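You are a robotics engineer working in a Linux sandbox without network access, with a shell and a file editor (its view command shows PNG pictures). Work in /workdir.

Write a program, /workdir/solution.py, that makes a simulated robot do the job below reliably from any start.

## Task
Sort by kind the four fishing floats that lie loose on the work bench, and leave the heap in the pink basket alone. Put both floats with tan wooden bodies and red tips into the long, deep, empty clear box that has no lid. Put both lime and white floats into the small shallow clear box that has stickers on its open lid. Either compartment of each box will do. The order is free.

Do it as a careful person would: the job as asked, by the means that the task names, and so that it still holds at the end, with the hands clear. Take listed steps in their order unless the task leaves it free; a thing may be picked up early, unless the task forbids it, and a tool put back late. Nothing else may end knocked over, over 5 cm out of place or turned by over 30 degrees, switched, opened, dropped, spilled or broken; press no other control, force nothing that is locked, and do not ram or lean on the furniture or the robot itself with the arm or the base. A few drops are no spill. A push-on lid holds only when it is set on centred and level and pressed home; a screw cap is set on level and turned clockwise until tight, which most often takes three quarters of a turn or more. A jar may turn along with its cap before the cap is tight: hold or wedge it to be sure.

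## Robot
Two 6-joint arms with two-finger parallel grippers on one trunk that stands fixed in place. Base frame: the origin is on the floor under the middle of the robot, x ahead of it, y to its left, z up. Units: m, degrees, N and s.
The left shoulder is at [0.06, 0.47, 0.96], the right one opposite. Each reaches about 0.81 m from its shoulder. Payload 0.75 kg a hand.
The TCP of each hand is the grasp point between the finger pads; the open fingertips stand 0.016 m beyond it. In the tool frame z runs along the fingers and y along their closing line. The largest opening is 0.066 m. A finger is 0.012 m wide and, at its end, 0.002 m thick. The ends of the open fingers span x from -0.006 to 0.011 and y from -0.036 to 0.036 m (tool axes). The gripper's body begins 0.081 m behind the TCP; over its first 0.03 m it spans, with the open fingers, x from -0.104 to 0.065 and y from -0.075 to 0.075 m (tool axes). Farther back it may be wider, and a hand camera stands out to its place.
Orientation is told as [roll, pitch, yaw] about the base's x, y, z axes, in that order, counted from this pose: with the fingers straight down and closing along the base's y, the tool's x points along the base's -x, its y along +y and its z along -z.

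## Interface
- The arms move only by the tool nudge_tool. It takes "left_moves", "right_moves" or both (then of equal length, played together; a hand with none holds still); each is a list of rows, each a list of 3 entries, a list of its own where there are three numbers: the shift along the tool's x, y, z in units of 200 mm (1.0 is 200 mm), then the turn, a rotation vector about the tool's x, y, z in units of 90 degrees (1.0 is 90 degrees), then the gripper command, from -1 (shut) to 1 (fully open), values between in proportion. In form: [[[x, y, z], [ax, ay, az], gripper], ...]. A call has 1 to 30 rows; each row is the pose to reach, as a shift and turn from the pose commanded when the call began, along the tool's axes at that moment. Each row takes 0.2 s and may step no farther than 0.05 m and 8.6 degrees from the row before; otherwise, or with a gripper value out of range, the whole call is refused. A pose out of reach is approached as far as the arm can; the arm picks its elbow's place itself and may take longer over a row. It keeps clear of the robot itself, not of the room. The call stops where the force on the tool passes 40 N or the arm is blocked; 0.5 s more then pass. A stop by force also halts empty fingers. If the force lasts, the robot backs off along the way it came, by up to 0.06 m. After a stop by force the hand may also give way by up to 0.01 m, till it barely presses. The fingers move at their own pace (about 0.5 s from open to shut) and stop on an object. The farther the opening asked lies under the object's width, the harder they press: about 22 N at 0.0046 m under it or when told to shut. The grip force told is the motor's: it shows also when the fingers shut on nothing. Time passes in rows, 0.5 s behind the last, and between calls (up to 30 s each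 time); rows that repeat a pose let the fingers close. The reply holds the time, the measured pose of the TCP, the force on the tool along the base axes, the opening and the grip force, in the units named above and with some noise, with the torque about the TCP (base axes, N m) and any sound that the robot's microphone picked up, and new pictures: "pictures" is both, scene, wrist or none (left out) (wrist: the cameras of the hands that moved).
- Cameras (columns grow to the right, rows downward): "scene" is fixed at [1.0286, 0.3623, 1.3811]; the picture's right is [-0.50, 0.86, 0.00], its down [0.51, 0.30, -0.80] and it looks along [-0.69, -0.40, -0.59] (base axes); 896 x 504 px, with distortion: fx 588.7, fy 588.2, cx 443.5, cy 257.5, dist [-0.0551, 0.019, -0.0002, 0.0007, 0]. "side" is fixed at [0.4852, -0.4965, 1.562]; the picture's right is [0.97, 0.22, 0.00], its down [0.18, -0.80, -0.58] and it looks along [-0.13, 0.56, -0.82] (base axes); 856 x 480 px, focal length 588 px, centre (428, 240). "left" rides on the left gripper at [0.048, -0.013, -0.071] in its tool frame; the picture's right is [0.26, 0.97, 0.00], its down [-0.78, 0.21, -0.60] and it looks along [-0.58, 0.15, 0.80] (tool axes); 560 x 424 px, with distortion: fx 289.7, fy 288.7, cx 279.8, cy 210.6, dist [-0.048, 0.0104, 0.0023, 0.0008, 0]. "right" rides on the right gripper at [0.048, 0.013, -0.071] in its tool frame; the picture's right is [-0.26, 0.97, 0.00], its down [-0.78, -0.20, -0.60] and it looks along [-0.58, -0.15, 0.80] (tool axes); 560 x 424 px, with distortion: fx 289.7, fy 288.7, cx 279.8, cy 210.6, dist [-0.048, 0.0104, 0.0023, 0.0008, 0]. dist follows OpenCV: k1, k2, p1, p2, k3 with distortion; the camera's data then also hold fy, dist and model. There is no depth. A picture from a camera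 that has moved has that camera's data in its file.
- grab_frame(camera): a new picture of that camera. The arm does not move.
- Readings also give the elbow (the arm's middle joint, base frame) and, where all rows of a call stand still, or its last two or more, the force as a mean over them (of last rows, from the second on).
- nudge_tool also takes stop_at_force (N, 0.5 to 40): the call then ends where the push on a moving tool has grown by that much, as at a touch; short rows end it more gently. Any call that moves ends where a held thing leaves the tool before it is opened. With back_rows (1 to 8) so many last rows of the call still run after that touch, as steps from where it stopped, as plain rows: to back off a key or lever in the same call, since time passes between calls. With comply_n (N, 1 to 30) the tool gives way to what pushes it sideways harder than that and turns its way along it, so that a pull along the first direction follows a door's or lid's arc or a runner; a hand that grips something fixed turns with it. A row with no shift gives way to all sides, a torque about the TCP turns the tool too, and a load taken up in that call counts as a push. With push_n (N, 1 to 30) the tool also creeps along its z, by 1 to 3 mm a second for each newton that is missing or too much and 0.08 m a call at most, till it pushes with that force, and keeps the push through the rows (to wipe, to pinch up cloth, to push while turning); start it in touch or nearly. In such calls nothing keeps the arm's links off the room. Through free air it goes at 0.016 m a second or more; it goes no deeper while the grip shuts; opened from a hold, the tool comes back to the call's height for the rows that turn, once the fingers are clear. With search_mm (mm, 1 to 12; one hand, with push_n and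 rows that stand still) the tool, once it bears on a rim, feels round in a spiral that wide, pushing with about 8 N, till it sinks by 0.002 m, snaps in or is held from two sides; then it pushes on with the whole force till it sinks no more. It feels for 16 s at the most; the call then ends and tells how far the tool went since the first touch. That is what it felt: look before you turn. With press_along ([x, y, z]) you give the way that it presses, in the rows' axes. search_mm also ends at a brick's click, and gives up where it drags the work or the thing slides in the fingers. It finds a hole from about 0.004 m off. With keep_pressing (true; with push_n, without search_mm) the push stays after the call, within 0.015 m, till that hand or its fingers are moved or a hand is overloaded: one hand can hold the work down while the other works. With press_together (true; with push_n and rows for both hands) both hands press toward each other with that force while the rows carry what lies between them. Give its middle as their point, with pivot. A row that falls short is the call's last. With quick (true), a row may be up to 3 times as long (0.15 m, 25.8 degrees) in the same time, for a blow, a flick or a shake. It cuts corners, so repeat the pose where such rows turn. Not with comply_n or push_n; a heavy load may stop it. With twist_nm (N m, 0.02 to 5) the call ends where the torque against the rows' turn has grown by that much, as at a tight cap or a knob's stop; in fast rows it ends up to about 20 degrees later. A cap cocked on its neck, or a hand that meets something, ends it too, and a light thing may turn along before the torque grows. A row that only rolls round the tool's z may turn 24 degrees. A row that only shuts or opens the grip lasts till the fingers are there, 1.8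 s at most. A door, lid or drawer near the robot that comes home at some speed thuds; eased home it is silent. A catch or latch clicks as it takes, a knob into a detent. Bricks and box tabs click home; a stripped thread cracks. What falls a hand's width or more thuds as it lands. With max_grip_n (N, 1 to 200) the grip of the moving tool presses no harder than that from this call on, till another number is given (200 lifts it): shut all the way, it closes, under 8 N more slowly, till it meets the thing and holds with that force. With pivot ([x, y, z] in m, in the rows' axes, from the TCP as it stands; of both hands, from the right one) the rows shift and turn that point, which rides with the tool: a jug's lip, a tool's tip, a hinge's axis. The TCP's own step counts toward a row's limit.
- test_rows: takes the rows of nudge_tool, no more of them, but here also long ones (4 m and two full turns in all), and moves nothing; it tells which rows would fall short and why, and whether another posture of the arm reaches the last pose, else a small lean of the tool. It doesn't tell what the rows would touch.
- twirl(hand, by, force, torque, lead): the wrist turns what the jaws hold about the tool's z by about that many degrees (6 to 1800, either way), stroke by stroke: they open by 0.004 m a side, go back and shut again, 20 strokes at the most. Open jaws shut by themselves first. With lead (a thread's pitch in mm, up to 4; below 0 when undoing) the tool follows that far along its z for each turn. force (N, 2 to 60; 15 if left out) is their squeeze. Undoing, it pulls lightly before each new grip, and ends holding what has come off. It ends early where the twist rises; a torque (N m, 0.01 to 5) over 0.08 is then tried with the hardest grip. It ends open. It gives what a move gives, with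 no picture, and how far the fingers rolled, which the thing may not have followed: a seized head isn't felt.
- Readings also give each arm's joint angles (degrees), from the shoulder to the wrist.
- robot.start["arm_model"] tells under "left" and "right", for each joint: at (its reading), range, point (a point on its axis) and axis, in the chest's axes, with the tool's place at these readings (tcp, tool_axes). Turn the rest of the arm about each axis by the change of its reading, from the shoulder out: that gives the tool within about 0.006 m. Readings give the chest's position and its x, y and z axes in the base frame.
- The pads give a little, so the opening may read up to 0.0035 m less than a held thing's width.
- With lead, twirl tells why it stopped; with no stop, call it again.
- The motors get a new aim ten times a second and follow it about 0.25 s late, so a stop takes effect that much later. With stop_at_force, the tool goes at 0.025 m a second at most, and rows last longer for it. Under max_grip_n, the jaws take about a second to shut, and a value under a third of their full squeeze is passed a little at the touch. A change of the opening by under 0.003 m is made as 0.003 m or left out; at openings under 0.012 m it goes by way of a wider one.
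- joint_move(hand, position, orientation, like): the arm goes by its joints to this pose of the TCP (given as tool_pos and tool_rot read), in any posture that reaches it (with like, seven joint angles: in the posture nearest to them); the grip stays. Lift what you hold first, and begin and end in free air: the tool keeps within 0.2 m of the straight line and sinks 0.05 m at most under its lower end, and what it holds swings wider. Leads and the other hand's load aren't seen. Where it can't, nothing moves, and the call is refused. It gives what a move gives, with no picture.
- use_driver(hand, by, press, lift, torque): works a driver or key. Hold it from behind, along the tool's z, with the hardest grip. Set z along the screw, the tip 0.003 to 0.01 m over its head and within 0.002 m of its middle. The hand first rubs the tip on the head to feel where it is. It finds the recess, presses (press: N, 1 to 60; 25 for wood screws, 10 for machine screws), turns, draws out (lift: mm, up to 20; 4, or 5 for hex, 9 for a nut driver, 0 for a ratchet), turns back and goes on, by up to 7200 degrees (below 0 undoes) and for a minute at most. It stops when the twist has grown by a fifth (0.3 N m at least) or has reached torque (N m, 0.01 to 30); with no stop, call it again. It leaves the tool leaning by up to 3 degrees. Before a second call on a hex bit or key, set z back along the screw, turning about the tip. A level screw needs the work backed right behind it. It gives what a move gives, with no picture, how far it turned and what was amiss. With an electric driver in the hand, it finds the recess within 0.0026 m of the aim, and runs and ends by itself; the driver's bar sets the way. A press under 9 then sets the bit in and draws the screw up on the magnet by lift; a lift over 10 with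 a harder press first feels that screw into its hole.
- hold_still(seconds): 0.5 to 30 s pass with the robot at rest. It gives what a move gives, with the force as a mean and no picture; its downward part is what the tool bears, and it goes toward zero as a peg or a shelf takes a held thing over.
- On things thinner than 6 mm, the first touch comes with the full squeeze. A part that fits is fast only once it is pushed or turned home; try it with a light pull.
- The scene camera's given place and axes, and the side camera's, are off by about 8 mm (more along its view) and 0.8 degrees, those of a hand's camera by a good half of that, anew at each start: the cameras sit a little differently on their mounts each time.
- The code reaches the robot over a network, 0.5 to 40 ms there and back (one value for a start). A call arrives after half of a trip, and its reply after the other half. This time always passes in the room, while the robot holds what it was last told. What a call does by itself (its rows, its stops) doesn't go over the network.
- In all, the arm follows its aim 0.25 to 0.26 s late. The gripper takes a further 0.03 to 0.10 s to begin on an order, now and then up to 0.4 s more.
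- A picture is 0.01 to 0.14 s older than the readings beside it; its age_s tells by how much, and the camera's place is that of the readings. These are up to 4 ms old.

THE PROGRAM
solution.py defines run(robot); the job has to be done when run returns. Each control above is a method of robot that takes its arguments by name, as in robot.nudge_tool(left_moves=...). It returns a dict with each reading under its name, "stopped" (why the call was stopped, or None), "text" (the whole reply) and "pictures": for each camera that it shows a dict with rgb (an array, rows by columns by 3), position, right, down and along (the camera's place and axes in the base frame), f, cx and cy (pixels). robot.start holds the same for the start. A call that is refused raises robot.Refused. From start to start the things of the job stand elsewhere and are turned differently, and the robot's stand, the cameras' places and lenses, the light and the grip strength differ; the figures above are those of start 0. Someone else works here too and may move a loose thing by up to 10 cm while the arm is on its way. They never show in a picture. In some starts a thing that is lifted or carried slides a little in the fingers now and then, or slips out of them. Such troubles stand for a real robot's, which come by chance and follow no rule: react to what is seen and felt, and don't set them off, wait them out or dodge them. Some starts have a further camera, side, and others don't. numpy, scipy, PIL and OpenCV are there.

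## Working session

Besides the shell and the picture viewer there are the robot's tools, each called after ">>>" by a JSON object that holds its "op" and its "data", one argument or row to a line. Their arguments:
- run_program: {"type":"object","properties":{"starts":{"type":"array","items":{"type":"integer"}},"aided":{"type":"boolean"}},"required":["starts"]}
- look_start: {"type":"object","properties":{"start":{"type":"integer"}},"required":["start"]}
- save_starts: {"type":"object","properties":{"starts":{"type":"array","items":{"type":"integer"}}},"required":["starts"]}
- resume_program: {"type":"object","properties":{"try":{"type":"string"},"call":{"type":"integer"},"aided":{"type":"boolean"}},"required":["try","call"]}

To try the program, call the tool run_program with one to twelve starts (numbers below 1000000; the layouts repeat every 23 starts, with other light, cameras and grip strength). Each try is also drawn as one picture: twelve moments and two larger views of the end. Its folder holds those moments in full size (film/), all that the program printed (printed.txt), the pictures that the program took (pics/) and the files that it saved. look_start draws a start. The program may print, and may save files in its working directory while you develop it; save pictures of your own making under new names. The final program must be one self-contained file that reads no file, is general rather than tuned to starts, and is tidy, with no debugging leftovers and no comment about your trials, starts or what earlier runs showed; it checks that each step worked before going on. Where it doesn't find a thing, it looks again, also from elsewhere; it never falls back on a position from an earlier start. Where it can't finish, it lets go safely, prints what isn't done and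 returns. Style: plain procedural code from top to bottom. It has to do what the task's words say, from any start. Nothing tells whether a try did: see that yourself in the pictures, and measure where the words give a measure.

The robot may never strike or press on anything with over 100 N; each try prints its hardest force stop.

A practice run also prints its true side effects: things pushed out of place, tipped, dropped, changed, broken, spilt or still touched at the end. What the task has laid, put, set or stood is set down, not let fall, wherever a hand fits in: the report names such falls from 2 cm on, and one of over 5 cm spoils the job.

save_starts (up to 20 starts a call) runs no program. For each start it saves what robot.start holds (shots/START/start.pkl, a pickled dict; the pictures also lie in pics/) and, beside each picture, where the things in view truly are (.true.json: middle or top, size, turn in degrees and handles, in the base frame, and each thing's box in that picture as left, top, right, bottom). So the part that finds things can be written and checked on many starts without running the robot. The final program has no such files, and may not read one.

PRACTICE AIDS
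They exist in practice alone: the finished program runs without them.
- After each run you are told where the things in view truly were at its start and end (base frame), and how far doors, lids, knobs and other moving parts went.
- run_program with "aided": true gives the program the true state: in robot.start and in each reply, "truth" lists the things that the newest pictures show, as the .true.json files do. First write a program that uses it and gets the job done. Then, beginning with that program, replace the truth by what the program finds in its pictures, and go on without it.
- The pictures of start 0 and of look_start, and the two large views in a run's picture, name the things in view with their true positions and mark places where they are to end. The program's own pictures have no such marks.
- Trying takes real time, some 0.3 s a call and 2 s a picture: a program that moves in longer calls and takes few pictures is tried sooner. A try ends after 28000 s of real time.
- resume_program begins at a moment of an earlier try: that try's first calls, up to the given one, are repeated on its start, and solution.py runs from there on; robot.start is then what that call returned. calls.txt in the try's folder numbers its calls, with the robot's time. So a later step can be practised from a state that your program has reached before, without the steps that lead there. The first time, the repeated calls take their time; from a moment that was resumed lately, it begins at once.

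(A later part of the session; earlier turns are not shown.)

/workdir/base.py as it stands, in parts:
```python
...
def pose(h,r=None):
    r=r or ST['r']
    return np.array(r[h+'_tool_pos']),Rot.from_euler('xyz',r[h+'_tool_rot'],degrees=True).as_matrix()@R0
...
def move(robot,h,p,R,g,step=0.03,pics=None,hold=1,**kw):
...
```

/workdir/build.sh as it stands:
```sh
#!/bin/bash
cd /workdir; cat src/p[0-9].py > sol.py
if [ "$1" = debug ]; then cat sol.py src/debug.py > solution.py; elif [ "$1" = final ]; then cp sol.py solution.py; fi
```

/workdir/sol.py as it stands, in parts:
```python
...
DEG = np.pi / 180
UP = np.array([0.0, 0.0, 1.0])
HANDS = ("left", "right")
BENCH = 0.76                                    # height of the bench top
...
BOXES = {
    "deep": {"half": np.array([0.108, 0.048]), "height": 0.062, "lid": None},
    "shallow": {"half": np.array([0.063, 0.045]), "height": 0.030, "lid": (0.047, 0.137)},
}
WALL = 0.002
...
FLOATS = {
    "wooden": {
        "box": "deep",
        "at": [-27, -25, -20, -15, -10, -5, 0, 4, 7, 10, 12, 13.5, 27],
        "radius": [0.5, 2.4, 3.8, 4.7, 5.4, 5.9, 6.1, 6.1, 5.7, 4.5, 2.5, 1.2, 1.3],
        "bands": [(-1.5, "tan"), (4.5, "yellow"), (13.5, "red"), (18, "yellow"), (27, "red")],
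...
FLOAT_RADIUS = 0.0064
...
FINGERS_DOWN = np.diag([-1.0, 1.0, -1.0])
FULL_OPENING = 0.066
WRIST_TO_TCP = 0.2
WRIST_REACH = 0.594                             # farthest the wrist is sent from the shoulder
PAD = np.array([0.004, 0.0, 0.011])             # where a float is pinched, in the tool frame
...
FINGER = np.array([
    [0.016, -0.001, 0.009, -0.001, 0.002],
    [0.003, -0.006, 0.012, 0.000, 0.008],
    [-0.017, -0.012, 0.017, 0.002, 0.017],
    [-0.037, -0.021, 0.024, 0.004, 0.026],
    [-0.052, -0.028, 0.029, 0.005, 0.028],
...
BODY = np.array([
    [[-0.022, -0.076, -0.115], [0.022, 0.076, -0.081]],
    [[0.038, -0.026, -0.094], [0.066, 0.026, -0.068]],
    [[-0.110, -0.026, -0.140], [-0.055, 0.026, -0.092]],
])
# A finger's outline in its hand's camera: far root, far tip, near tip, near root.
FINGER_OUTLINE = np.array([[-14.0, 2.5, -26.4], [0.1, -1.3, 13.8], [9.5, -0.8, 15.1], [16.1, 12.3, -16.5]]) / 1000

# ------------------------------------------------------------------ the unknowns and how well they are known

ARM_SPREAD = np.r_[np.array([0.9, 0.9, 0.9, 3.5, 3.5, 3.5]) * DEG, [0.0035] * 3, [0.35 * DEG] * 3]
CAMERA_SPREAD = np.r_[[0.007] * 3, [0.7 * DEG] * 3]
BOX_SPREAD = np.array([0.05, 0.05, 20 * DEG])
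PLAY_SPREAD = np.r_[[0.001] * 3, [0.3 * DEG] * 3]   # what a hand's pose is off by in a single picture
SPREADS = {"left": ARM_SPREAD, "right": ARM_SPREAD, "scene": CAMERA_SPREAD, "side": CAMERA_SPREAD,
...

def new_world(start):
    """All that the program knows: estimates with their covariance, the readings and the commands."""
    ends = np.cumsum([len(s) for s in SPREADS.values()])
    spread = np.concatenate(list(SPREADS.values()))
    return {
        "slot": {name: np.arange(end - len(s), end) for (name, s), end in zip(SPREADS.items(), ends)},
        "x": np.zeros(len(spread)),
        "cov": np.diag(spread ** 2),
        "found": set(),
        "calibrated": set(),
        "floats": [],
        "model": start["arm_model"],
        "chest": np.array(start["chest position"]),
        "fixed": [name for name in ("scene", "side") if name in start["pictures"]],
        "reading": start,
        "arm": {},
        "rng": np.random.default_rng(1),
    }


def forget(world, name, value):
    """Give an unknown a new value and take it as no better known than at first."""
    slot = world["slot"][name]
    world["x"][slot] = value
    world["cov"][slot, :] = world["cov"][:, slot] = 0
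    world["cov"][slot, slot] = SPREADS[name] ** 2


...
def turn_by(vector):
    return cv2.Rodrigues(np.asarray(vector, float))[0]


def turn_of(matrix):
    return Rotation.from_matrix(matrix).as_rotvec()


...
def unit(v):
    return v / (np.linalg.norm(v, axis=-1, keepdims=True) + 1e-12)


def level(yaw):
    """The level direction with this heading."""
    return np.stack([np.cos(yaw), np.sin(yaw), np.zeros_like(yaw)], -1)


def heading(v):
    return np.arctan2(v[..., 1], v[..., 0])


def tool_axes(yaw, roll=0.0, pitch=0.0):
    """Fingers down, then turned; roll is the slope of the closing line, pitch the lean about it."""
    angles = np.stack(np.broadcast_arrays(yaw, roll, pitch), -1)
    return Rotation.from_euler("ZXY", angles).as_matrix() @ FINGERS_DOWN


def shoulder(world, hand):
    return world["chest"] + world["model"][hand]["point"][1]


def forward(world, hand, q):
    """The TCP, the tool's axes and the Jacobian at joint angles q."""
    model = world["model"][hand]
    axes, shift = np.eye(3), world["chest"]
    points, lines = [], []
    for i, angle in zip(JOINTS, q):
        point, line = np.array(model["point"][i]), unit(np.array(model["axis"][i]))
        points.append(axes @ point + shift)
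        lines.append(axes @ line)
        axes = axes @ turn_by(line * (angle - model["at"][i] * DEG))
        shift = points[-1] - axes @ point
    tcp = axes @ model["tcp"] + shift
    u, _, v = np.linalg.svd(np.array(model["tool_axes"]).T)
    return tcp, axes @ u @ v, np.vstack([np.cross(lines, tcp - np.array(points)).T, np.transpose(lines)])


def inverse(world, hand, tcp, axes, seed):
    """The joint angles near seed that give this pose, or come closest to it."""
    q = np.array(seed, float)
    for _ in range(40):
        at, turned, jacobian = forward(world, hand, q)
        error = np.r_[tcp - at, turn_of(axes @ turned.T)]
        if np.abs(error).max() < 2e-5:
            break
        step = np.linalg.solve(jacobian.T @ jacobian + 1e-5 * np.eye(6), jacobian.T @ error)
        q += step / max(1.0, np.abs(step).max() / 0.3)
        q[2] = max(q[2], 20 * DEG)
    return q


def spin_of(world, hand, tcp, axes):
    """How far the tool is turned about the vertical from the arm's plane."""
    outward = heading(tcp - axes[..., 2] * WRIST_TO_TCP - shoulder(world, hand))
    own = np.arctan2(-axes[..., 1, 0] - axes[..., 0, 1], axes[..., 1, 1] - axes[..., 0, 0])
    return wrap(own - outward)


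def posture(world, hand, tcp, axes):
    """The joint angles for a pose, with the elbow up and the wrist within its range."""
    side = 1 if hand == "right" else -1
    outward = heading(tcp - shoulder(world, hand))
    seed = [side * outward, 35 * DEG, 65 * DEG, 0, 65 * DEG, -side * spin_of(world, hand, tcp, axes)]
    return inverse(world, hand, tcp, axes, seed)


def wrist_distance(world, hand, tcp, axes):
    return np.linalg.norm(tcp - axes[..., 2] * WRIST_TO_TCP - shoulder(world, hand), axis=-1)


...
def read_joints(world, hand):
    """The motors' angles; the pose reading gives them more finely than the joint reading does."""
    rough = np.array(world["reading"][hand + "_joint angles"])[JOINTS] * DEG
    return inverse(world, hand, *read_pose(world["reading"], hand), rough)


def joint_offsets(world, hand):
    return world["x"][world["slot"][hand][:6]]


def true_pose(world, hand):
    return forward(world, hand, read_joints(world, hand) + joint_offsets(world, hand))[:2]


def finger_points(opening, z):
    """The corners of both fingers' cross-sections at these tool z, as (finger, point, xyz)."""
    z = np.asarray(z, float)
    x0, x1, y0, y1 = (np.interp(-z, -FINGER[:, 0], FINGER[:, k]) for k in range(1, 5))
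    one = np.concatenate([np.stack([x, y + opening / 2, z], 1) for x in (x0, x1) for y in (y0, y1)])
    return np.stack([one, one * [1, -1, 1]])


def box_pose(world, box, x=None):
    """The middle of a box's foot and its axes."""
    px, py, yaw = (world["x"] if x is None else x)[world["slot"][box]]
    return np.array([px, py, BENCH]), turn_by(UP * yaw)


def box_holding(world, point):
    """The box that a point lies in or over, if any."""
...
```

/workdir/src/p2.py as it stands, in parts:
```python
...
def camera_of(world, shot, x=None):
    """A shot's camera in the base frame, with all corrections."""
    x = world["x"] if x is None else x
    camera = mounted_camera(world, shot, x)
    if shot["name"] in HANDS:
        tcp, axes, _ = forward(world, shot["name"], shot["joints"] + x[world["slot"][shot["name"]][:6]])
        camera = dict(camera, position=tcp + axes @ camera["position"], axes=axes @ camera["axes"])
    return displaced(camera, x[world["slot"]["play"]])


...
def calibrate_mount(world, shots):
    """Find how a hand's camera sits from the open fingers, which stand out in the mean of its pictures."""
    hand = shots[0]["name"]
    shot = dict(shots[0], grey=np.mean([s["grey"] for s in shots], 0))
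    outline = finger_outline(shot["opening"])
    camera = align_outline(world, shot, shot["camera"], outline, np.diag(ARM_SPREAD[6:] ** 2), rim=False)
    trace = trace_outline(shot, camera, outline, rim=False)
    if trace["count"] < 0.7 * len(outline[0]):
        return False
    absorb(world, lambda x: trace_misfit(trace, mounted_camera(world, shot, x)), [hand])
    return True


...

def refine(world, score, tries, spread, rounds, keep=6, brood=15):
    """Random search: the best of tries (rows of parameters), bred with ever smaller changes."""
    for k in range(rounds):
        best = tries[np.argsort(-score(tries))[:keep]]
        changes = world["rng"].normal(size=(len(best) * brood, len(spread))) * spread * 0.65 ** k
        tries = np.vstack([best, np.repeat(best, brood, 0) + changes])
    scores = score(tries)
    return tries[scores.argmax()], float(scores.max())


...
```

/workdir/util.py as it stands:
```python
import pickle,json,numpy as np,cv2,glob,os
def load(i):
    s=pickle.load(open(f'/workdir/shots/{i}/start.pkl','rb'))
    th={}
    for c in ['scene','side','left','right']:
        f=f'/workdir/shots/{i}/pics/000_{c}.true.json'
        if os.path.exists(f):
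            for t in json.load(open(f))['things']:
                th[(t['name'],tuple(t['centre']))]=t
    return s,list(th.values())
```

```bash
cd /workdir
python3 - <<'EOF'
s=open('src/p1.py').read()
s=s.replace('''ARM_SPREAD = np.r_[np.array([0.9, 0.9, 0.9, 3.5, 3.5, 3.5]) * DEG, [0.0035] * 3, [0.35 * DEG] * 3]
CAMERA_SPREAD = np.r_[[0.007] * 3, [0.7 * DEG] * 3]
''','''MOUNT_SPREAD = np.r_[[0.0035] * 3, [0.5 * DEG] * 3]     # a hand camera's shift and turn
# An arm's joint offsets, the shift of its foot, and its camera's mount.
ARM_SPREAD = np.r_[[0.9 * DEG] * 3, [3.5 * DEG] * 3, 0.01, 0.01, 0.006, MOUNT_SPREAD]
CAMERA_SPREAD = np.r_[[0.007] * 3, [0.7 * DEG] * 3]
''')
s=s.replace('''PLAY_SPREAD = np.r_[[0.001] * 3, [0.3 * DEG] * 3]   # what''','''PLAY_SPREAD = np.r_[[0.0008] * 3, [0.2 * DEG] * 3]      # what''')
s=s.replace('''def shoulder(world, hand):
    return world["chest"] + world["model"][hand]["point"][1]
''','''def arm_errors(world, hand, x=None):
    """An arm's joint offsets and the shift of its foot."""
    errors = (world["x"] if x is None else x)[world["slot"][hand]]
    return errors[:6], errors[6:9]


def shoulder(world, hand):
    return world["chest"] + world["model"][hand]["point"][1] + arm_errors(world, hand)[1]
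''')
s=s.replace('''    """The TCP, the tool's axes and the Jacobian at joint angles q."""''','''    """The TCP, the tool's axes and the Jacobian, as the robot reckons them from motor angles q."""''')
s=s.replace('''    """The joint angles near seed that give this pose, or come closest to it."""''','''    """The motor angles near seed at which the robot reckons this pose, or comes closest to it."""''')
old=s[s.index("def posture("):s.index("def wrist_distance")]
s=s.replace(old,'''def pose_at(world, hand, q, x=None):
    """The true pose of the tool at motor angles q."""
    offsets, shift = arm_errors(world, hand, x)
    tcp, axes, _ = forward(world, hand, q + offsets)
    return tcp + shift, axes


def posture(world, hand, tcp, axes):
    """The motor angles for a true pose, with the elbow up and the wrist within its range."""
    side = 1 if hand == "right" else -1
    outward = heading(tcp - shoulder(world, hand))
    seed = [side * outward, 35 * DEG, 65 * DEG, 0, 65 * DEG, -side * spin_of(world, hand, tcp, axes)]
    offsets, shift = arm_errors(world, hand)
    return inverse(world, hand, tcp - shift, axes, seed) - offsets


''')
old=s[s.index("def joint_offsets("):s.index("def finger_points")]
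s=s.replace(old,'''def true_pose(world, hand):
    return pose_at(world, hand, read_joints(world, hand))


''')
s=s.replace('''    """The corners of both fingers' cross-sections at these tool z, as (finger, point, xyz)."""''','''    """Points round both fingers' cross-sections at these tool z, as (finger, point, xyz)."""''')
s=s.replace('''for x in (x0, x1) for y in (y0, y1)])''','''for x in (x0, (x0 + x1) / 2, x1) for y in (y0, y1)])''')
s=s.replace('''# A finger's outline in''','''# The slab that the arms stand on.
STAND = np.array([[-0.3, -0.7, 0.0], [0.2, 0.7, 0.835]])
# A finger's outline in''')
s=s.replace('''# ------------------------------------------------------------------ the unknowns''','''# How far the command must lead each joint to keep it turning backward and forward, until measured.
FRICTION = np.array([[-0.18, -2.5, -0.8, -0.15, -0.4, -0.25], [0.18, -0.4, 0.2, 0.15, 0.4, 0.25]]) * DEG
GRIP_FORCE = 14
TRAVEL_HEIGHT = BENCH + 0.11                    # of the TCP, clear of both boxes
PARKING = {"left": np.array([0.33, 0.42, 1.0]), "right": np.array([0.31, -0.40, 1.0])}

# ------------------------------------------------------------------ the unknowns''')
s=s.replace('''def new_world(start):''','''class Setback(Exception):
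    """A step that didn't work out; the job goes on from a fresh look."""


def new_world(start):''')
s=s.replace('''        "calibrated": set(),
        "floats": [],
''','''        "calibrated": set(),
        "floats": [],
        "counted": {kind: 0 for kind in FLOATS},
''')
open('src/p1.py','w').write(s)
s=open('src/p2.py').read()
s=s.replace('''tcp, axes, _ = forward(world, shot["name"], shot["joints"] + x[world["slot"][shot["name"]][:6]])''','''tcp, axes = pose_at(world, shot["name"], shot["joints"], x)''')
s=s.replace("np.diag(ARM_SPREAD[6:] ** 2)","np.diag(MOUNT_SPREAD ** 2)")
s=s.replace('''def refine(world, score, tries, spread, rounds, keep=6, brood=15):''','''def refine(world, score, tries, spread, rounds, keep=6, brood=15, shrink=0.65):''')
s=s.replace("spread * 0.65 ** k","spread * shrink ** k")
open('src/p2.py','w').write(s)
EOF
cat > src/p3.py <<'EOF'

# ------------------------------------------------------------------ moving the arms

def take_over(robot, world, hand):
    """Command the pose that the arm rests in, since all rows count from the commanded pose."""
    arm = world["arm"].setdefault(hand, {"friction": FRICTION.copy(), "opening": FULL_OPENING, "held": None})
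    rest = read_joints(world, hand)
    tcp, axes, _ = forward(world, hand, rest + arm["friction"].mean(0))
    angles = Rotation.from_matrix(axes @ FINGERS_DOWN).as_euler("xyz", degrees=True)
    try:
        world["reading"] = robot.joint_move(hand=hand, position=tcp.tolist(), orientation=angles.tolist(),
                                            like=list(world["reading"][hand + "_joint angles"]))
        arm["command"] = rest + arm["friction"].mean(0)
    except robot.Refused:
        arm["command"] = rest


def send(robot, world, hand, commands, **options):
    """Play a series of commanded motor angles as rows."""
    arm = world["arm"][hand]
    grip = 2 * arm["opening"] / FULL_OPENING - 1
    for first in range(0, len(commands), 24):
        chunk = commands[first:first + 24]
        tcp, axes, _ = forward(world, hand, arm["command"])
        poses = [forward(world, hand, q) for q in chunk]
        rows = [[((at - tcp) @ axes / 0.2).tolist(), (turn_of(axes.T @ turned) / (90 * DEG)).tolist(), float(grip)]
                for at, turned, _ in poses]
        world["reading"] = reply = robot.nudge_tool(**{hand + "_moves": rows}, **options)
        arm["command"] = chunk[-1]
        if reply["stopped"]:
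            take_over(robot, world, hand)
            raise Setback(reply["stopped"])


def drive(robot, world, hand, aims, free=True):
    """Lead the motors through the aims against their friction, which is measured anew in free air."""
    arm = world["arm"][hand]
    place = read_joints(world, hand)
    lead, way, run = arm["command"] - place, np.zeros(6), np.zeros(6)
    commands = [arm["command"]]
    for aim in aims:
        step = np.where(np.abs(aim - place) > 0.04 * DEG, aim - place, 0)
        run = np.where(step * way < 0, 0, run) + np.abs(step)
        way = np.where(step != 0, np.sign(step), way)
        lead = np.where(way == 0, lead, np.where(way > 0, arm["friction"][1], arm["friction"][0]))
        place = place + step
        (a, a_axes, _), (b, b_axes, _) = forward(world, hand, commands[-1]), forward(world, hand, place + lead)
        rows = 1 + int(max(np.linalg.norm(b - a) / 0.04, np.linalg.norm(turn_of(a_axes.T @ b_axes)) / (7.2 * DEG)))
        commands += list(np.linspace(commands[-1], place + lead, rows + 1)[1:])
    send(robot, world, hand, commands[1:] + commands[-1:])
    if free:
        lag = arm["command"] - read_joints(world, hand)
        for joint in np.flatnonzero(run > np.abs(lag - lead) + 0.03 * DEG):
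            side = int(way[joint] > 0)
            arm["friction"][side, joint] = np.clip(lag[joint], *(FRICTION[side, joint] + np.array([-1.2, 1.2]) * DEG))


def relax(robot, world, hand, opening, **options):
    """Rest the arm where it is, pressing on nothing, and set the fingers."""
    arm = world["arm"][hand]
    rest = read_joints(world, hand) + arm["friction"].mean(0)
    arm["opening"] = opening
    send(robot, world, hand, list(np.linspace(arm["command"], rest, 3)[1:]) + [rest] * 3, **options)


def line(world, hand, start, end, pace=0.028):
    """Poses from start to end, easing in and out, with the wrist on a straight course over the bench."""
    q0, q1 = posture(world, hand, *start), posture(world, hand, *end)
    count = 2 + int(1.3 * max(np.linalg.norm(end[0] - start[0]) / pace, np.abs(q1 - q0).max() / (6 * DEG)))
    even = np.arange(1, count + 1) / count
    poses = []
    for share in 0.4 * even + 0.6 * even ** 2 * (3 - 2 * even):
        axes = pose_at(world, hand, q0 + share * (q1 - q0))[1]
        swing = (axes[:, 2] - (1 - share) * start[1][:, 2] - share * end[1][:, 2]) * [WRIST_TO_TCP, WRIST_TO_TCP, 0]
        poses.append((start[0] + share * (end[0] - start[0]) + swing, axes))
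    return poses


def lean_to_reach(world, hand, pose, pivot, reach):
    """A pose, leaned outward about a pivot as far as it takes to bring the wrist within reach."""
    step = turn_by(unit(np.cross(pivot - shoulder(world, hand), UP)) * DEG)
    tcp, axes = pose
    for _ in range(55):
        if wrist_distance(world, hand, tcp, axes) <= reach:
            break
        tcp, axes = pivot + step @ (tcp - pivot), step @ axes
    return tcp, axes


def raised(world, hand, pose, height):
    """The pose straight above the given one, unless that is at this height already."""
    tcp = np.r_[pose[0][:2], max(pose[0][2], height)]
    return lean_to_reach(world, hand, (tcp, pose[1]), tcp, WRIST_REACH + 0.003)


def follow(robot, world, hand, corners, pace=0.028):
    """Move through these poses, from where the hand is."""
    corners = [true_pose(world, hand)] + corners
    poses = [pose for a, b in zip(corners, corners[1:]) if a[0] is not b[0] for pose in line(world, hand, a, b, pace)]
    drive(robot, world, hand, [posture(world, hand, *pose) for pose in poses])


def travel(robot, world, hand, goal, height=TRAVEL_HEIGHT):
    """Go up to a safe height, across, and down to the goal."""
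    here = true_pose(world, hand)
    corners = [raised(world, hand, here, height)] if here[0][2] < height - 0.005 else []
    corners += [raised(world, hand, goal, height)] if goal[0][2] < height - 0.005 else []
    follow(robot, world, hand, corners + [goal])


def settle(robot, world, hand, goal):
    """Take out what the friction has left of a move."""
    for _ in range(3):
        miss = goal[0] - true_pose(world, hand)[0]
        if np.linalg.norm(miss[:2]) < 0.001 and abs(miss[2]) < 0.002:
            break
        drive(robot, world, hand, [posture(world, hand, *goal)] * 2)


def lower(robot, world, hand, goal):
    """Go straight down to a pose in short steps; gives how far above it something stopped the hand."""
    tcp, axes = goal
    left = true_pose(world, hand)[0][2] - tcp[2]
    while left > 0.0005:
        step = min(left, np.clip(0.5 * left, 0.005, 0.012))
        aims = [posture(world, hand, tcp + UP * (left - share * step), axes) for share in (0.5, 1)]
        left -= step
        drive(robot, world, hand, aims, free=False)
        short = true_pose(world, hand)[0][2] - tcp[2]
        if short - left > 0.0045:
            return short
    return true_pose(world, hand)[0][2] - tcp[2]


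def park(robot, world, hand):
    goal = PARKING[hand], tool_axes(heading(PARKING[hand] - shoulder(world, hand)))
    if np.linalg.norm(true_pose(world, hand)[0] - goal[0]) > 0.06:
        travel(robot, world, hand, goal)
EOF
cat > src/p4.py <<'EOF'

# ------------------------------------------------------------------ planning where the hand fits

def body_points():
    """Points over the undersides of the gripper's rail and cameras."""
    points = []
    for low, high in BODY:
        xs, ys = (np.linspace(a, b, 2 + int((b - a) / 0.016)) for a, b in zip(low[:2], high[:2]))
        points += [(x, y, high[2]) for x in xs for y in ys]
    return np.array(points)


def float_balls(kind, centre, axis):
    """A float as a string of balls: their middles and radii."""
    at = np.linspace(FLOATS[kind]["at"][0] + 1, FLOATS[kind]["at"][-1] - 1, 11)
    return centre + np.outer(at, axis) / 1000, np.interp(at, FLOATS[kind]["at"], FLOATS[kind]["radius"]) / 1000


def finger_balls(opening, z, held):
    """For each opening, points on the fingers and in a float that they hold, and the points' radii."""
    apart = opening[:, None, None, None] * [[[0, 0.5, 0]], [[0, -0.5, 0]]]
    points = (finger_points(0, z) + apart).reshape(len(opening), -1, 3)
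    radii = np.zeros(points.shape[1])
    if held:
        middles, sizes = float_balls(held["kind"], held["centre"], held["axis"])
        points = np.concatenate([points, np.broadcast_to(middles, (len(opening),) + middles.shape)], 1)
        radii = np.r_[radii, sizes]
    return points, radii


def drop_below(axes, opening, held):
    """How far the lowest point of the fingers, or of what they hold, lies under the TCP."""
    points, radii = finger_balls(opening, FINGER[:2, 0], held)
    return (radii - (points * axes[:, None, 2]).sum(2)).max(1)


def block_distance(points, low, high):
    """The distance to a block; negative inside it."""
    beyond = np.maximum(low - points, points - high)
    return np.linalg.norm(np.maximum(beyond, 0), axis=-1) + np.minimum(beyond.max(-1), 0)


def clearance(world, tcp, axes, opening, held=None, inside=None):
    """For each pose, the room between the hand and the things around; the fingers may be inside one box."""
    local, radii = finger_balls(opening, np.arange(0.016, -0.07, -0.006), held)
    fingers, body = (tcp[:, None] + points @ axes.transpose(0, 2, 1) for points in (local, body_points()))
    gaps = [body[..., 2] - BENCH - 0.014, block_distance(body, *STAND)]
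    for box in world["found"]:
        origin, turned = box_pose(world, box)
        (x, y), height, lid = (BOXES[box][key] for key in ("half", "height", "lid"))
        block = np.array([-x, -y, -1]), np.array([x, lid[1] if lid else y, height])
        gaps.append(block_distance((body - origin) @ turned, *block))
        points = (fingers - origin) @ turned
        if box == inside:
            along = points[..., 0] * np.sign(points[:, :1, 0])
            wall = np.minimum(np.minimum(along, x - along), y - np.abs(points[..., 1])) - WALL
            above = points[..., 2] - height
            gaps.append(np.where((wall > 0) & (above > 0), np.hypot(wall, above), np.maximum(wall, above)) - radii)
        else:
            gaps.append(block_distance(points, *block) - radii)
    low = local[0, :, 2] + radii > 0
    for other in world["floats"]:
        middles, sizes = float_balls(other["kind"], other["centre"], level(other["yaw"]))
        if np.linalg.norm(tcp - other["centre"], axis=1).min() < 0.09:
            apart = np.linalg.norm(fingers[:, low, None] - middles, axis=3) - sizes - radii[low, None]
            gaps.append(0.006 + 0.35 * apart.min(2))            # brushing a float matters less
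    return np.min([gap.min(1) for gap in gaps], 0)


def excess(value, limit, scale):
    return (np.maximum(value - limit, 0) / scale) ** 2


def pose_cost(world, hand, tcp, axes, opening, held, inside):
    """How awkward each pose is, with the way straight down to it; under 1 or so is easy."""
    above = np.c_[tcp[:, :2], np.full(len(tcp), TRAVEL_HEIGHT)]
    reach = np.maximum(wrist_distance(world, hand, tcp, axes), wrist_distance(world, hand, above, axes))
    spin = np.abs(spin_of(world, hand, tcp, axes))
    room = clearance(world, tcp, axes, opening, held, inside)
    return (excess(reach, WRIST_REACH - 0.001, 0.001) + excess(reach, 0.565, 0.04)
            + excess(spin, 135 * DEG, 2 * DEG) + excess(spin, 0, 240 * DEG)
            + excess(-room, -0.008, 0.002) + excess(-room, -0.022, 0.014)
            + excess(np.arccos(-axes[:, 2, 2].clip(-1, 1)), 0, 35 * DEG))


def cheapest(world, costs, low, high, near):
    """The parameters within bounds that cost least; where near is given, those close to it."""
    low, high = np.array(low), np.array(high)
    span = high - low

    def score(tries):
        strayed = 0 if near is None else (((tries - near) / (0.08 * span)) ** 2).sum(1)
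        return -costs(tries.clip(low, high))[0] - ((tries - tries.clip(low, high)) ** 2 / span ** 2).sum(1) - strayed

    tries = world["rng"].uniform(low, high, (1200, len(low)))
    if near is not None:
        tries = np.vstack([near, near + 0.15 * (tries[:200] - (low + high) / 2)])
    best = refine(world, score, tries, 0.07 * span, 14, keep=10, brood=12, shrink=0.8)[0].clip(low, high)
    cost, tcp, axes = (value[0] for value in costs(best[None]))
    return {"cost": float(cost), "pose": (tcp, axes), "choice": best}


def plan_grasp(world, hand, target, flip, near=None):
    """The pose in which the open fingertips stand on either side of a float, touching what it lies on."""
    inside = box_holding(world, target["centre"])

    def costs(tries):
        skew, roll, pitch, opening = tries.T
        axes = tool_axes(target["yaw"] + flip + skew, roll, pitch)
        rise = drop_below(axes, opening, None) - FLOAT_RADIUS + axes[:, 2, 0] * PAD[0]
        depth = rise / -axes[:, 2, 2]
        tcp = target["centre"] - axes[..., 0] * PAD[0] - axes[..., 2] * depth[:, None]
        bite = FINGER[0, 0] - depth
        leeway = (opening - 2 * FLOAT_RADIUS / np.cos(skew) - 0.01 * np.abs(np.tan(skew))) / 2
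        cost = excess(-bite, -0.0058, 0.0012) + excess(-leeway, -0.008, 0.0025) + excess(np.abs(skew), 0, 20 * DEG)
        return cost + pose_cost(world, hand, tcp, axes, opening, None, inside), tcp, axes

    plan = cheapest(world, costs, [-40 * DEG, -25 * DEG, -42 * DEG, 0.019], [40 * DEG, 25 * DEG, 42 * DEG, 0.034], near)
    tcp, axes = plan["pose"]
    lie = level(target["yaw"]) @ axes * [1, 0, 1]
    held = {"kind": target["kind"], "centre": (target["centre"] - tcp) @ axes, "axis": unit(lie)}
    return dict(plan, hand=hand, flip=flip, opening=plan["choice"][3], held=held)


def plan_release(world, hand, held, box, spot=None, near=None):
    """The pose in which to let a float go: low over the floor of a box, or else on the bench at a spot.

    On the bench it is laid so that it points at the other arm, which can then lean along it.
    """
    origin, turned = box_pose(world, box) if box else (np.r_[spot[:2], BENCH], np.eye(3))
    x, y = BOXES[box]["half"] - 0.012 if box else (0.003, 0.003)
    floor = BENCH + (WALL if box else 0)
    outward = heading(origin - shoulder(world, hand))

    def costs(tries):
        axes, opening = tool_axes(outward + tries[:, 0], tries[:, 1], tries[:, 2]), np.full(len(tries), LETTING_GO)
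        offset = axes @ held["centre"]
        tcp = origin + tries[:, 3:5] @ turned.T[:2] - offset
        tcp[:, 2] = floor + drop_below(axes, opening, held) + tries[:, 5]
        fall = tcp[:, 2] + offset[:, 2] - floor - FLOAT_RADIUS
        cost = excess(fall, 0, 0.008 if box else 0.004) + excess(fall, 0.013, 0.0015)
        if not box:
            askew = np.sin(heading(axes @ held["axis"]) - heading(origin - shoulder(world, other_hand(hand))))
            cost = cost + (askew / 0.4) ** 2
        return cost + pose_cost(world, hand, tcp, axes, opening, held, box), tcp, axes

    low, high = [-140 * DEG, -42 * DEG, -42 * DEG, -x, -y, 0.001], [140 * DEG, 42 * DEG, 42 * DEG, x, y, 0.016]
    return dict(cheapest(world, costs, low, high, near), box=box, spot=spot)


def other_hand(hand):
    return HANDS[1 - HANDS.index(hand)]


def plan_handover(world, hand, held, origin):
    """Where on the bench, on the way from origin to a box, to lay a float down for the other hand."""
    other, home = other_hand(hand), FLOATS[held["kind"]]["box"]
    places = [box_pose(world, box)[0] for box in sorted(world["found"])]
    ends = places + [np.mean(places, 0), 0.75 * places[0] + 0.25 * places[-1], 0.25 * places[0] + 0.75 * places[-1]]
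    spots = np.array([origin + share * (end - origin) for end in ends for share in np.linspace(0, 0.8, 9)])
    spots[:, 2] = BENCH + FLOAT_RADIUS
    upright = np.broadcast_to(FINGERS_DOWN, (len(spots), 3, 3))
    rough = excess(-clearance(world, spots + UP * 0.01, upright, np.full(len(spots), 0.03)), -0.025, 0.006)
    rough += sum(excess(wrist_distance(world, h, spots, upright), 0.57, 0.04) for h in HANDS)
    plans = []
    for spot in spots[np.argsort(rough)[:3]]:
        laid = {"kind": held["kind"], "centre": spot, "yaw": heading(spot - shoulder(world, other))}
        release, grasp = plan_release(world, hand, held, None, spot), plan_grasp(world, other, laid, 0.0)
        onward = grasp["cost"] + plan_release(world, other, grasp["held"], home)["cost"]
        plans.append(dict(release, cost=release["cost"] + onward + HANDOVER_COST))
    return min(plans, key=lambda plan: plan["cost"])


def plan_onward(world, hand, held, origin, before=0.0):
    """The best way to get a held float toward its box; before is what its grasp has cost."""
    direct = plan_release(world, hand, held, FLOATS[held["kind"]]["box"])
    if direct["cost"] < 1.5 * HANDOVER_COST or before > TOO_AWKWARD:
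        return direct
    return min(direct, plan_handover(world, hand, held, origin), key=lambda plan: plan["cost"])


def plan_transfer(world, target):
    """The grasp, by either hand and either way round, with which a float gets to its box most easily."""
    grasps = [plan_grasp(world, hand, target, flip) for hand in HANDS for flip in (0.0, np.pi)]
    best = None
    for grasp in sorted(grasps, key=lambda plan: plan["cost"]):
        if best is None or grasp["cost"] < best["total"] - 1:
            onward = plan_onward(world, grasp["hand"], grasp["held"], target["centre"], grasp["cost"])
            grasp["total"] = grasp["cost"] + onward["cost"]
            best = grasp if best is None or grasp["total"] < best["total"] else best
    return best


def carry_height(world, hand, goal, held):
    """The least height of the TCP at which a float can be carried to above a goal."""
    here = true_pose(world, hand)
    for height in np.arange(BENCH + 0.06, TRAVEL_HEIGHT + 0.015, 0.005):
        poses = line(world, hand, raised(world, hand, here, height), raised(world, hand, goal, height))
        tcp, axes = (np.array(part) for part in zip(*poses))
        if clearance(dict(world, floats=[]), tcp, axes, np.full(len(tcp), LETTING_GO), held).min() > 0.015:
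            break
    return height
EOF
python3 - <<'EOF'
s=open('/workdir/src/p1.py').read()
s=s.replace('''GRIP_FORCE = 14
''','''GRIP_FORCE = 14
LETTING_GO = 0.021                              # the opening at which a float is let go
HANDOVER_COST = 7                               # in the planner's units, as is the next
TOO_AWKWARD = 30
''')
open('/workdir/src/p1.py','w').write(s)
EOF
cat > t10.py <<'EOF'
import sys,time
from util import load
from sol import *
NAMES={'deep':'deep sorting box','shallow':'labelled sorting box'}
def tworld(i):
    s,th=load(i); w=new_world(s)
    for b in BOXES:
        t=[t for t in th if t['name']==NAMES[b]][0]; forget(w,b,np.r_[t['centre'][:2],t['yaw']*DEG]); w['found'].add(b)
    F=[]
    for t in th:
        if 'float' in t['name']:
            k='lime' if 'lime' in t['name'] else 'wooden'
            c=np.r_[t['centre'][:2],BENCH+FLOAT_RADIUS]-(0.004*level(t['yaw']*DEG) if k=='lime' else 0)
            F.append(dict(kind=k,centre=c,yaw=t['yaw']*DEG))
    return w,F,th
if __name__=='__main__':
  for i in range(int(sys.argv[1]),int(sys.argv[2])):
    w,F,th=tworld(i)
    for f in F:
        t0=time.time(); w['floats']=[g for g in F if g is not f]
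        g=plan_transfer(w,f); t1=time.time()-t0
        r=plan_onward(w,g['hand'],g['held'],f['centre'])
        tcp,axes=r['pose']; room=clearance(w,tcp[None],axes[None],np.array([LETTING_GO]),g['held'],r['box'])[0]
        fall=(tcp+axes@g['held']['centre'])[2]-BENCH-WALL-FLOAT_RADIUS
        print('%2d %s %s'%(i,f['kind'][0],f['centre'][:2].round(2)),g['hand'][0],'g %.1f'%g['cost'],(g['choice']/[DEG,DEG,DEG,1e-3]).round().astype(int),'| r %.1f'%r['cost'],r['box'],(r['choice']/[DEG,DEG,DEG,1e-3,1e-3,1e-3]).round().astype(int),'room %.0f fall %.0f'%(room*1e3,fall*1e3),'%.1fs'%t1,flush=True)
EOF
./build.sh; export OMP_NUM_THREADS=1; (python3 t10.py 0 12 > o1.txt & python3 t10.py 12 23 > o2.txt; wait); cat o1.txt o2.txt
```

```text
 0 w [0.61 0.2 ] l g 1.1 [-10   0  15  30] | r 5.6 deep [ -7  11 -29  40  13   1] room 8 fall 14 4.3s
 0 w [0.51 0.13] l g 0.5 [ 0  0 -9 28] | r 4.8 deep [ -9   2 -30  51  13   8] room 7 fall 12 1.7s
 0 l [ 0.38 -0.02] r g 0.2 [ 1  1 -3 29] | r 1.9 shallow [-36   1 -13  35   3   6] room 8 fall 6 5.2s
 0 l [0.32 0.01] r g 0.3 [-1  1  1 30] | r 1.9 shallow [-36  -2  -9  35   4   5] room 7 fall 6 2.3s
 1 w [0.57 0.17] l g 0.9 [ -7   0 -16  30] | r 11.2 deep [ 81 -32 -10  61  29   7] room 3 fall 13 3.8s
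 1 w [0.44 0.14] l g 0.3 [-1  0  1 32] | r 4.0 deep [-10   3 -30  51  15   2] room 7 fall 10 1.6s
 1 l [ 0.43 -0.03] r g 0.0 [ 0 -1 -5 29] | r 2.1 shallow [ 26   0 -11  29 -12   7] room 8 fall 7 1.3s
 1 l [ 0.29 -0.02] r g 0.0 [ 0  0  0 31] | r 2.1 shallow [24 -9 -2 29  9  4] room 7 fall 6 4.4s
 2 w [0.56 0.21] l g 0.0 [ 0 -1 -3 30] | r 10.1 deep [ -5  10 -28  37   8  10] room 7 fall 16 6.8s
 2 w [0.51 0.13] l g 0.2 [-1 -2  0 29] | r 4.6 deep [ -8   8 -29  44  13   4] room 7 fall 11 1.8s
 2 l [0.42 0.1 ] r g 1.8 [  0   0 -26  30] | r 1.7 shallow [ 69  -8  -4 -35   0   2] room 8 fall 6 6.8s
 2 l [ 0.31 -0.06] r g 0.0 [ 0  0  0 33] | r 2.5 shallow [129  -4   0 -34   6   7] room 7 fall 8 4.0s
 3 w [0.61 0.21] l g 3.2 [ 18   0 -24  32] | r 4.9 deep [ -7   8 -29  47  12   9] room 6 fall 11 1.6s
 3 w [0.5 0.2] l g 0.1 [-1  0  1 32] | r 5.6 deep [ -8  12 -29  44  12   5] room 6 fall 12 1.6s
 3 l [ 0.44 -0.06] r g 0.4 [-6  1  4 30] | r 1.8 shallow [ 43   2 -12  29  -6   3] room 7 fall 6 1.6s
 3 l [ 0.29 -0.05] r g 0.1 [-1  0  1 31] | r 2.3 shallow [-78  -3   0  33   2   8] room 8 fall 9 7.3s
 4 w [0.58 0.17] l g 3.0 [-13   0 -26  30] | r 4.7 deep [ -8   7 -28 -52 -13   1] room 5 fall 3 1.8s
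 4 w [0.49 0.11] l g 0.1 [-1 -2  1 29] | r 10.2 deep [ 78 -31  -5 -72 -28   7] room 4 fall 13 4.6s
 4 l [0.46 0.  ] r g 2.5 [  7  -2 -10  28] | r 2.1 shallow [100   3  -1  33  10   7] room 8 fall 7 1.8s
 4 l [0.36 0.  ] r g 0.1 [ 0 -2 -2 30] | r 2.1 shallow [-80   5   0  29  -3   6] room 7 fall 6 2.1s
 5 w [0.53 0.11] l g 7.0 [  5 -12   0  23] | r 10.6 deep [-101   33    1   62   30    7] room 3 fall 11 1.5s
 5 w [0.41 0.1 ] l g 0.3 [-1  1  1 33] | r 3.9 deep [-11  -1 -30  60  15   1] room 7 fall 10 11.0s
 5 l [ 0.43 -0.04] r g 0.0 [ 0  1 -4 29] | r 2.3 shallow [ 92   0   0  31 -13   8] room 8 fall 8 1.4s
 5 l [ 0.34 -0.05] r g 0.0 [ 0  0  0 29] | r 2.4 shallow [-87  -2  -1  33  -2   9] room 8 fall 9 7.2s
 6 w [0.58 0.3 ] l g 0.1 [ 0  0  0 32] | r 2.7 deep [  0  -2 -25 -52 -12   1] room 9 fall 7 1.6s
 6 w [0.52 0.16] l g 0.4 [ -3   0 -11  29] | r 3.1 deep [  0  -3 -25 -53 -11   7] room 8 fall 8 1.6s
 6 l [0.47 0.04] r g 3.7 [20  0 30 33] | r 1.9 shallow [18 -4  0 35  0  2] room 9 fall 8 4.5s
 6 l [ 0.33 -0.05] r g 0.0 [ 0  0  0 33] | r 1.9 shallow [15  4 -7 28 -4  4] room 7 fall 6 4.4s
 7 w [0.63 0.33] l g 0.1 [ 0  0 -9 30] | r 5.8 deep [-11   9 -31  48  14   8] room 6 fall 13 8.2s
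 7 w [0.61 0.25] l g 0.3 [ -2   0 -11  32] | r 6.0 deep [-11  11 -31  41  13   7] room 6 fall 11 1.7s
 7 l [0.52 0.05] l g 2.1 [ 16   0 -21  33] | r 11.8 None [ 94 -19  -4   1   1   1] room 36 fall 2 6.4s
 7 l [0.38 0.06] r g 0.9 [ -5   0 -15  30] | r 2.4 shallow [-79   1  -5  31   3   8] room 8 fall 9 4.0s
 8 w [0.66 0.26] l g 1.0 [  3   0 -19  33] | r 6.0 deep [-11  12 -31  47  14   2] room 5 fall 5 4.0s
 8 w [0.53 0.24] l g 0.2 [ 1  0  1 32] | r 15.4 deep [ 62 -30 -26  62  30   6] room 2 fall 12 1.6s
 8 l [0.43 0.09] l g 0.0 [ 0  0  0 33] | r 5.0 shallow [  6  -6 -36  29   0   6] room 8 fall 13 1.9s
 8 l [ 0.37 -0.06] r g 0.0 [ 0  0  0 30] | r 2.3 shallow [  8   0   0 -31 -10   9] room 8 fall 9 1.8s
 9 w [0.57 0.26] l g 0.1 [-1  0  1 31] | r 14.2 deep [-109   31   25   33   29    5] room 2 fall 12 2.0s
 9 w [0.56 0.19] l g 2.2 [-26   0  10  34] | r 11.6 deep [-100   33   -1   58   29    8] room 3 fall 13 4.6s
 9 l [0.48 0.03] l g 1.5 [  5   0 -18  29] | r 2.9 shallow [ 11 -13 -26  28  11   4] room 7 fall 7 1.4s
 9 l [ 0.32 -0.05] r g 0.0 [ 0  0  0 33] | r 2.3 shallow [-87   3  -9 -34  -2   7] room 8 fall 8 1.8s
10 w [0.6  0.23] l g 0.5 [ 1  3  0 29] | r 5.4 deep [-12   7 -32  46  15   3] room 7 fall 12 4.8s
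10 w [0.51 0.17] l g 0.0 [ 0  0  0 30] | r 15.8 deep [ 76 -35   0  75  29   8] room 2 fall 14 1.6s
10 l [0.51 0.06] l g 1.2 [ -2   0 -15  29] | r 20.4 shallow [-16  15 -42 -23  14  11] room 2 fall 16 6.5s
10 l [ 0.33 -0.01] r g 0.1 [-1  0  1 29] | r 2.5 shallow [ 68  -3  -3 -30   5   8] room 8 fall 9 6.8s
11 w [0.64 0.23] l g 1.5 [ 11   0 -19  33] | r 4.8 deep [ -6  10 -29  42  12   8] room 7 fall 11 6.0s
11 w [0.5  0.16] l g 0.2 [-1  0  1 32] | r 5.0 deep [ -7   8 -29  46  13   5] room 8 fall 13 1.9s
11 l [0.44 0.09] r g 2.2 [  5   0 -28  32] | r 1.5 shallow [85 -4 -6 35  2  1] room 8 fall 5 6.9s
11 l [ 0.35 -0.01] r g 0.1 [ 1  0  0 34] | r 1.9 shallow [ 26   4   9 -35  10   3] room 7 fall 5 7.0s
12 w [0.59 0.21] l g 0.2 [ 0  0 -9 29] | r 3.6 deep [-16   5 -28 -47 -13   5] room 7 fall 8 1.6s
12 w [0.53 0.2 ] l g 0.4 [ 0  2  2 29] | r 7.6 deep [-106   29    8  -59  -27    7] room 5 fall 12 1.9s
12 l [ 0.37 -0.  ] r g 0.0 [ 0  1 -2 31] | r 2.2 shallow [-24  -1   0  32 -11   8] room 7 fall 8 4.8s
12 l [ 0.28 -0.01] r g 0.0 [ 0  1  1 33] | r 2.1 shallow [-82   7 -18  34  15   2] room 8 fall 6 2.1s
13 w [0.57 0.23] l g 0.1 [ 0 -1 -3 30] | r 7.6 deep [ -7   9 -29  49  13   9] room 8 fall 15 7.9s
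13 w [0.56 0.15] l g 1.3 [ -9   0 -18  30] | r 5.1 deep [ -7   8 -29  47  12  11] room 7 fall 13 1.8s
13 l [0.44 0.04] r g 1.0 [ -1   0 -19  32] | r 2.2 shallow [-120    1    0  -31   -5    4] room 8 fall 8 6.4s
13 l [ 0.27 -0.03] r g 0.1 [ 0  0  1 34] | r 2.3 shallow [ 60  -3   0 -30  -3   8] room 7 fall 8 4.0s
14 w [0.64 0.23] l g 0.8 [ -1   0 -18  29] | r 6.5 deep [ -6  16 -30  32  12  10] room 6 fall 13 4.0s
14 w [0.48 0.16] l g 0.2 [-1  0  1 32] | r 5.6 deep [ -6   9 -29  49  12   6] room 8 fall 14 4.7s
14 l [0.43 0.06] r g 3.1 [ 17   0 -30  33] | r 2.0 shallow [ 59  -1  -2 -31  -5   3] room 8 fall 8 6.6s
14 l [ 0.34 -0.01] r g 0.6 [10  0  7 31] | r 2.3 shallow [-123   -3    0  -33    2    7] room 7 fall 7 7.2s
15 w [0.33 0.22] l g 0.0 [ 0  0  0 31] | r 0.3 deep [ 41   0  -2 -54   1   1] room 15 fall 1 1.4s
15 w [0.33 0.07] l g 0.1 [ 0  0  1 32] | r 1.1 deep [-131    0    5  -55    6    3] room 12 fall 4 1.6s
15 l [ 0.31 -0.02] r g 0.0 [ 0  0  0 29] | r 2.0 shallow [ 18   4 -15 -28  13   4] room 7 fall 6 8.0s
15 l [ 0.34 -0.2 ] r g 0.3 [ 2 -1  3 29] | r 2.4 shallow [-102    1    1  -31   -3    9] room 8 fall 9 1.5s
16 w [0.64 0.25] l g 1.5 [  9   0 -20  32] | r 6.8 deep [ 78 -29   3  74  27   9] room 6 fall 13 1.5s
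16 w [0.48 0.16] l g 0.2 [-1  0  1 34] | r 3.7 deep [ -9   8 -26  46  12   4] room 9 fall 11 1.7s
16 l [0.37 0.03] r g 0.1 [ 0  0 -9 31] | r 2.1 shallow [-102   -1   -9   34   10    6] room 7 fall 6 7.2s
16 l [ 0.32 -0.04] r g 0.0 [ 0  0  0 29] | r 2.0 shallow [ 76   0 -11 -35   0   6] room 8 fall 7 7.5s
17 w [0.67 0.26] l g 2.2 [ 12   0 -25  33] | r 5.8 deep [-11   0 -29  56  12  14] room 7 fall 14 4.1s
17 w [0.59 0.18] l g 4.2 [-18   0 -33  31] | r 5.5 deep [ -5  10 -29  40  12  11] room 7 fall 13 3.9s
17 l [0.38 0.05] r g 0.5 [  2   0 -14  34] | r 1.9 shallow [58  4 -7 28 -4  5] room 7 fall 6 2.0s
17 l [ 0.4  -0.07] r g 0.1 [ 0  0  1 32] | r 2.5 shallow [127  -1   5  35   1   8] room 8 fall 9 1.8s
18 w [0.57 0.16] l g 0.9 [  8   0 -16  30] | r 5.0 deep [-10   0 -29  51  12  11] room 7 fall 12 7.7s
18 w [0.42 0.12] l g 0.1 [ 0  0  0 32] | r 3.8 deep [-11  -2 -30  61  15   1] room 7 fall 9 4.9s
18 l [ 0.5  -0.05] r g 0.4 [  1   0 -14  30] | r 1.7 shallow [120   2   4 -28   4   1] room 7 fall 4 1.4s
18 l [ 0.41 -0.08] r g 0.0 [ 0  0  0 31] | r 2.2 shallow [  0  -3   0 -30  -4   8] room 7 fall 8 1.4s
19 w [0.6  0.28] l g 0.2 [-1 -1 -7 29] | r 17.3 deep [-18  30 -32  36  19   1] room 1 fall 7 3.9s
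19 w [0.48 0.18] l g 0.1 [ 0  0  1 33] | r 6.4 deep [-12   6 -34  54  18   1] room 5 fall 11 1.9s
19 l [0.42 0.11] l g 0.3 [ 0 -2  0 29] | r 10.4 None [-81   6   0  -1   0   1] room 25 fall -0 7.2s
19 l [0.38 0.06] r g 0.5 [  2   0 -15  30] | r 2.4 shallow [-29   5  -8 -28  -6   8] room 8 fall 9 7.6s
20 w [0.54 0.21] l g 1.4 [ 0  2  1 28] | r 12.5 deep [-99  32   0  64  29   6] room 3 fall 11 7.2s
20 w [0.5  0.22] l g 1.0 [ 0 -2 -2 29] | r 3.8 deep [-10   0 -30  59  15   1] room 7 fall 8 1.6s
20 l [0.43 0.06] r g 1.2 [  2   0 -21  30] | r 1.7 shallow [-58  -8  -4 -34   3   3] room 8 fall 6 7.2s
20 l [ 0.4  -0.03] r g 3.6 [-26   0 -19  34] | r 2.4 shallow [-61  -1 -11 -28   4   8] room 8 fall 9 7.5s
21 w [0.66 0.24] l g 1.0 [  2   0 -19  29] | r 17.5 deep [-14   9 -40  52  18  10] room 2 fall 15 7.1s
21 w [0.52 0.14] l g 1.3 [19  0  9 34] | r 28.0 deep [-131   34   36   51   33    8] room -0 fall 15 7.9s
21 l [0.51 0.03] r g 6.1 [ 30   0 -38  34] | r 1.6 shallow [ 57  -8 -18  28   6   1] room 8 fall 4 1.8s
21 l [ 0.39 -0.08] r g 0.0 [ 0  0  0 29] | r 2.0 shallow [-64   1 -12  35   5   4] room 7 fall 6 1.3s
22 w [0.64 0.26] l g 2.1 [ 15   0 -21  31] | r 6.9 deep [ -9  -4 -31 -65 -15   4] room 4 fall 5 4.8s
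22 w [0.59 0.2 ] l g 0.3 [  0   0 -10  29] | r 5.5 deep [ -5   5 -31 -52 -14   8] room 6 fall 12 1.8s
22 l [0.48 0.11] l g 0.0 [ 0  0  0 30] | r 13.9 None [-85   0  -1   1  -1   1] room 35 fall -1 6.4s
22 l [ 0.33 -0.01] r g 0.2 [-1  0  1 32] | r 2.3 shallow [-25   1   0  32   5   9] room 8 fall 9 7.0s
```

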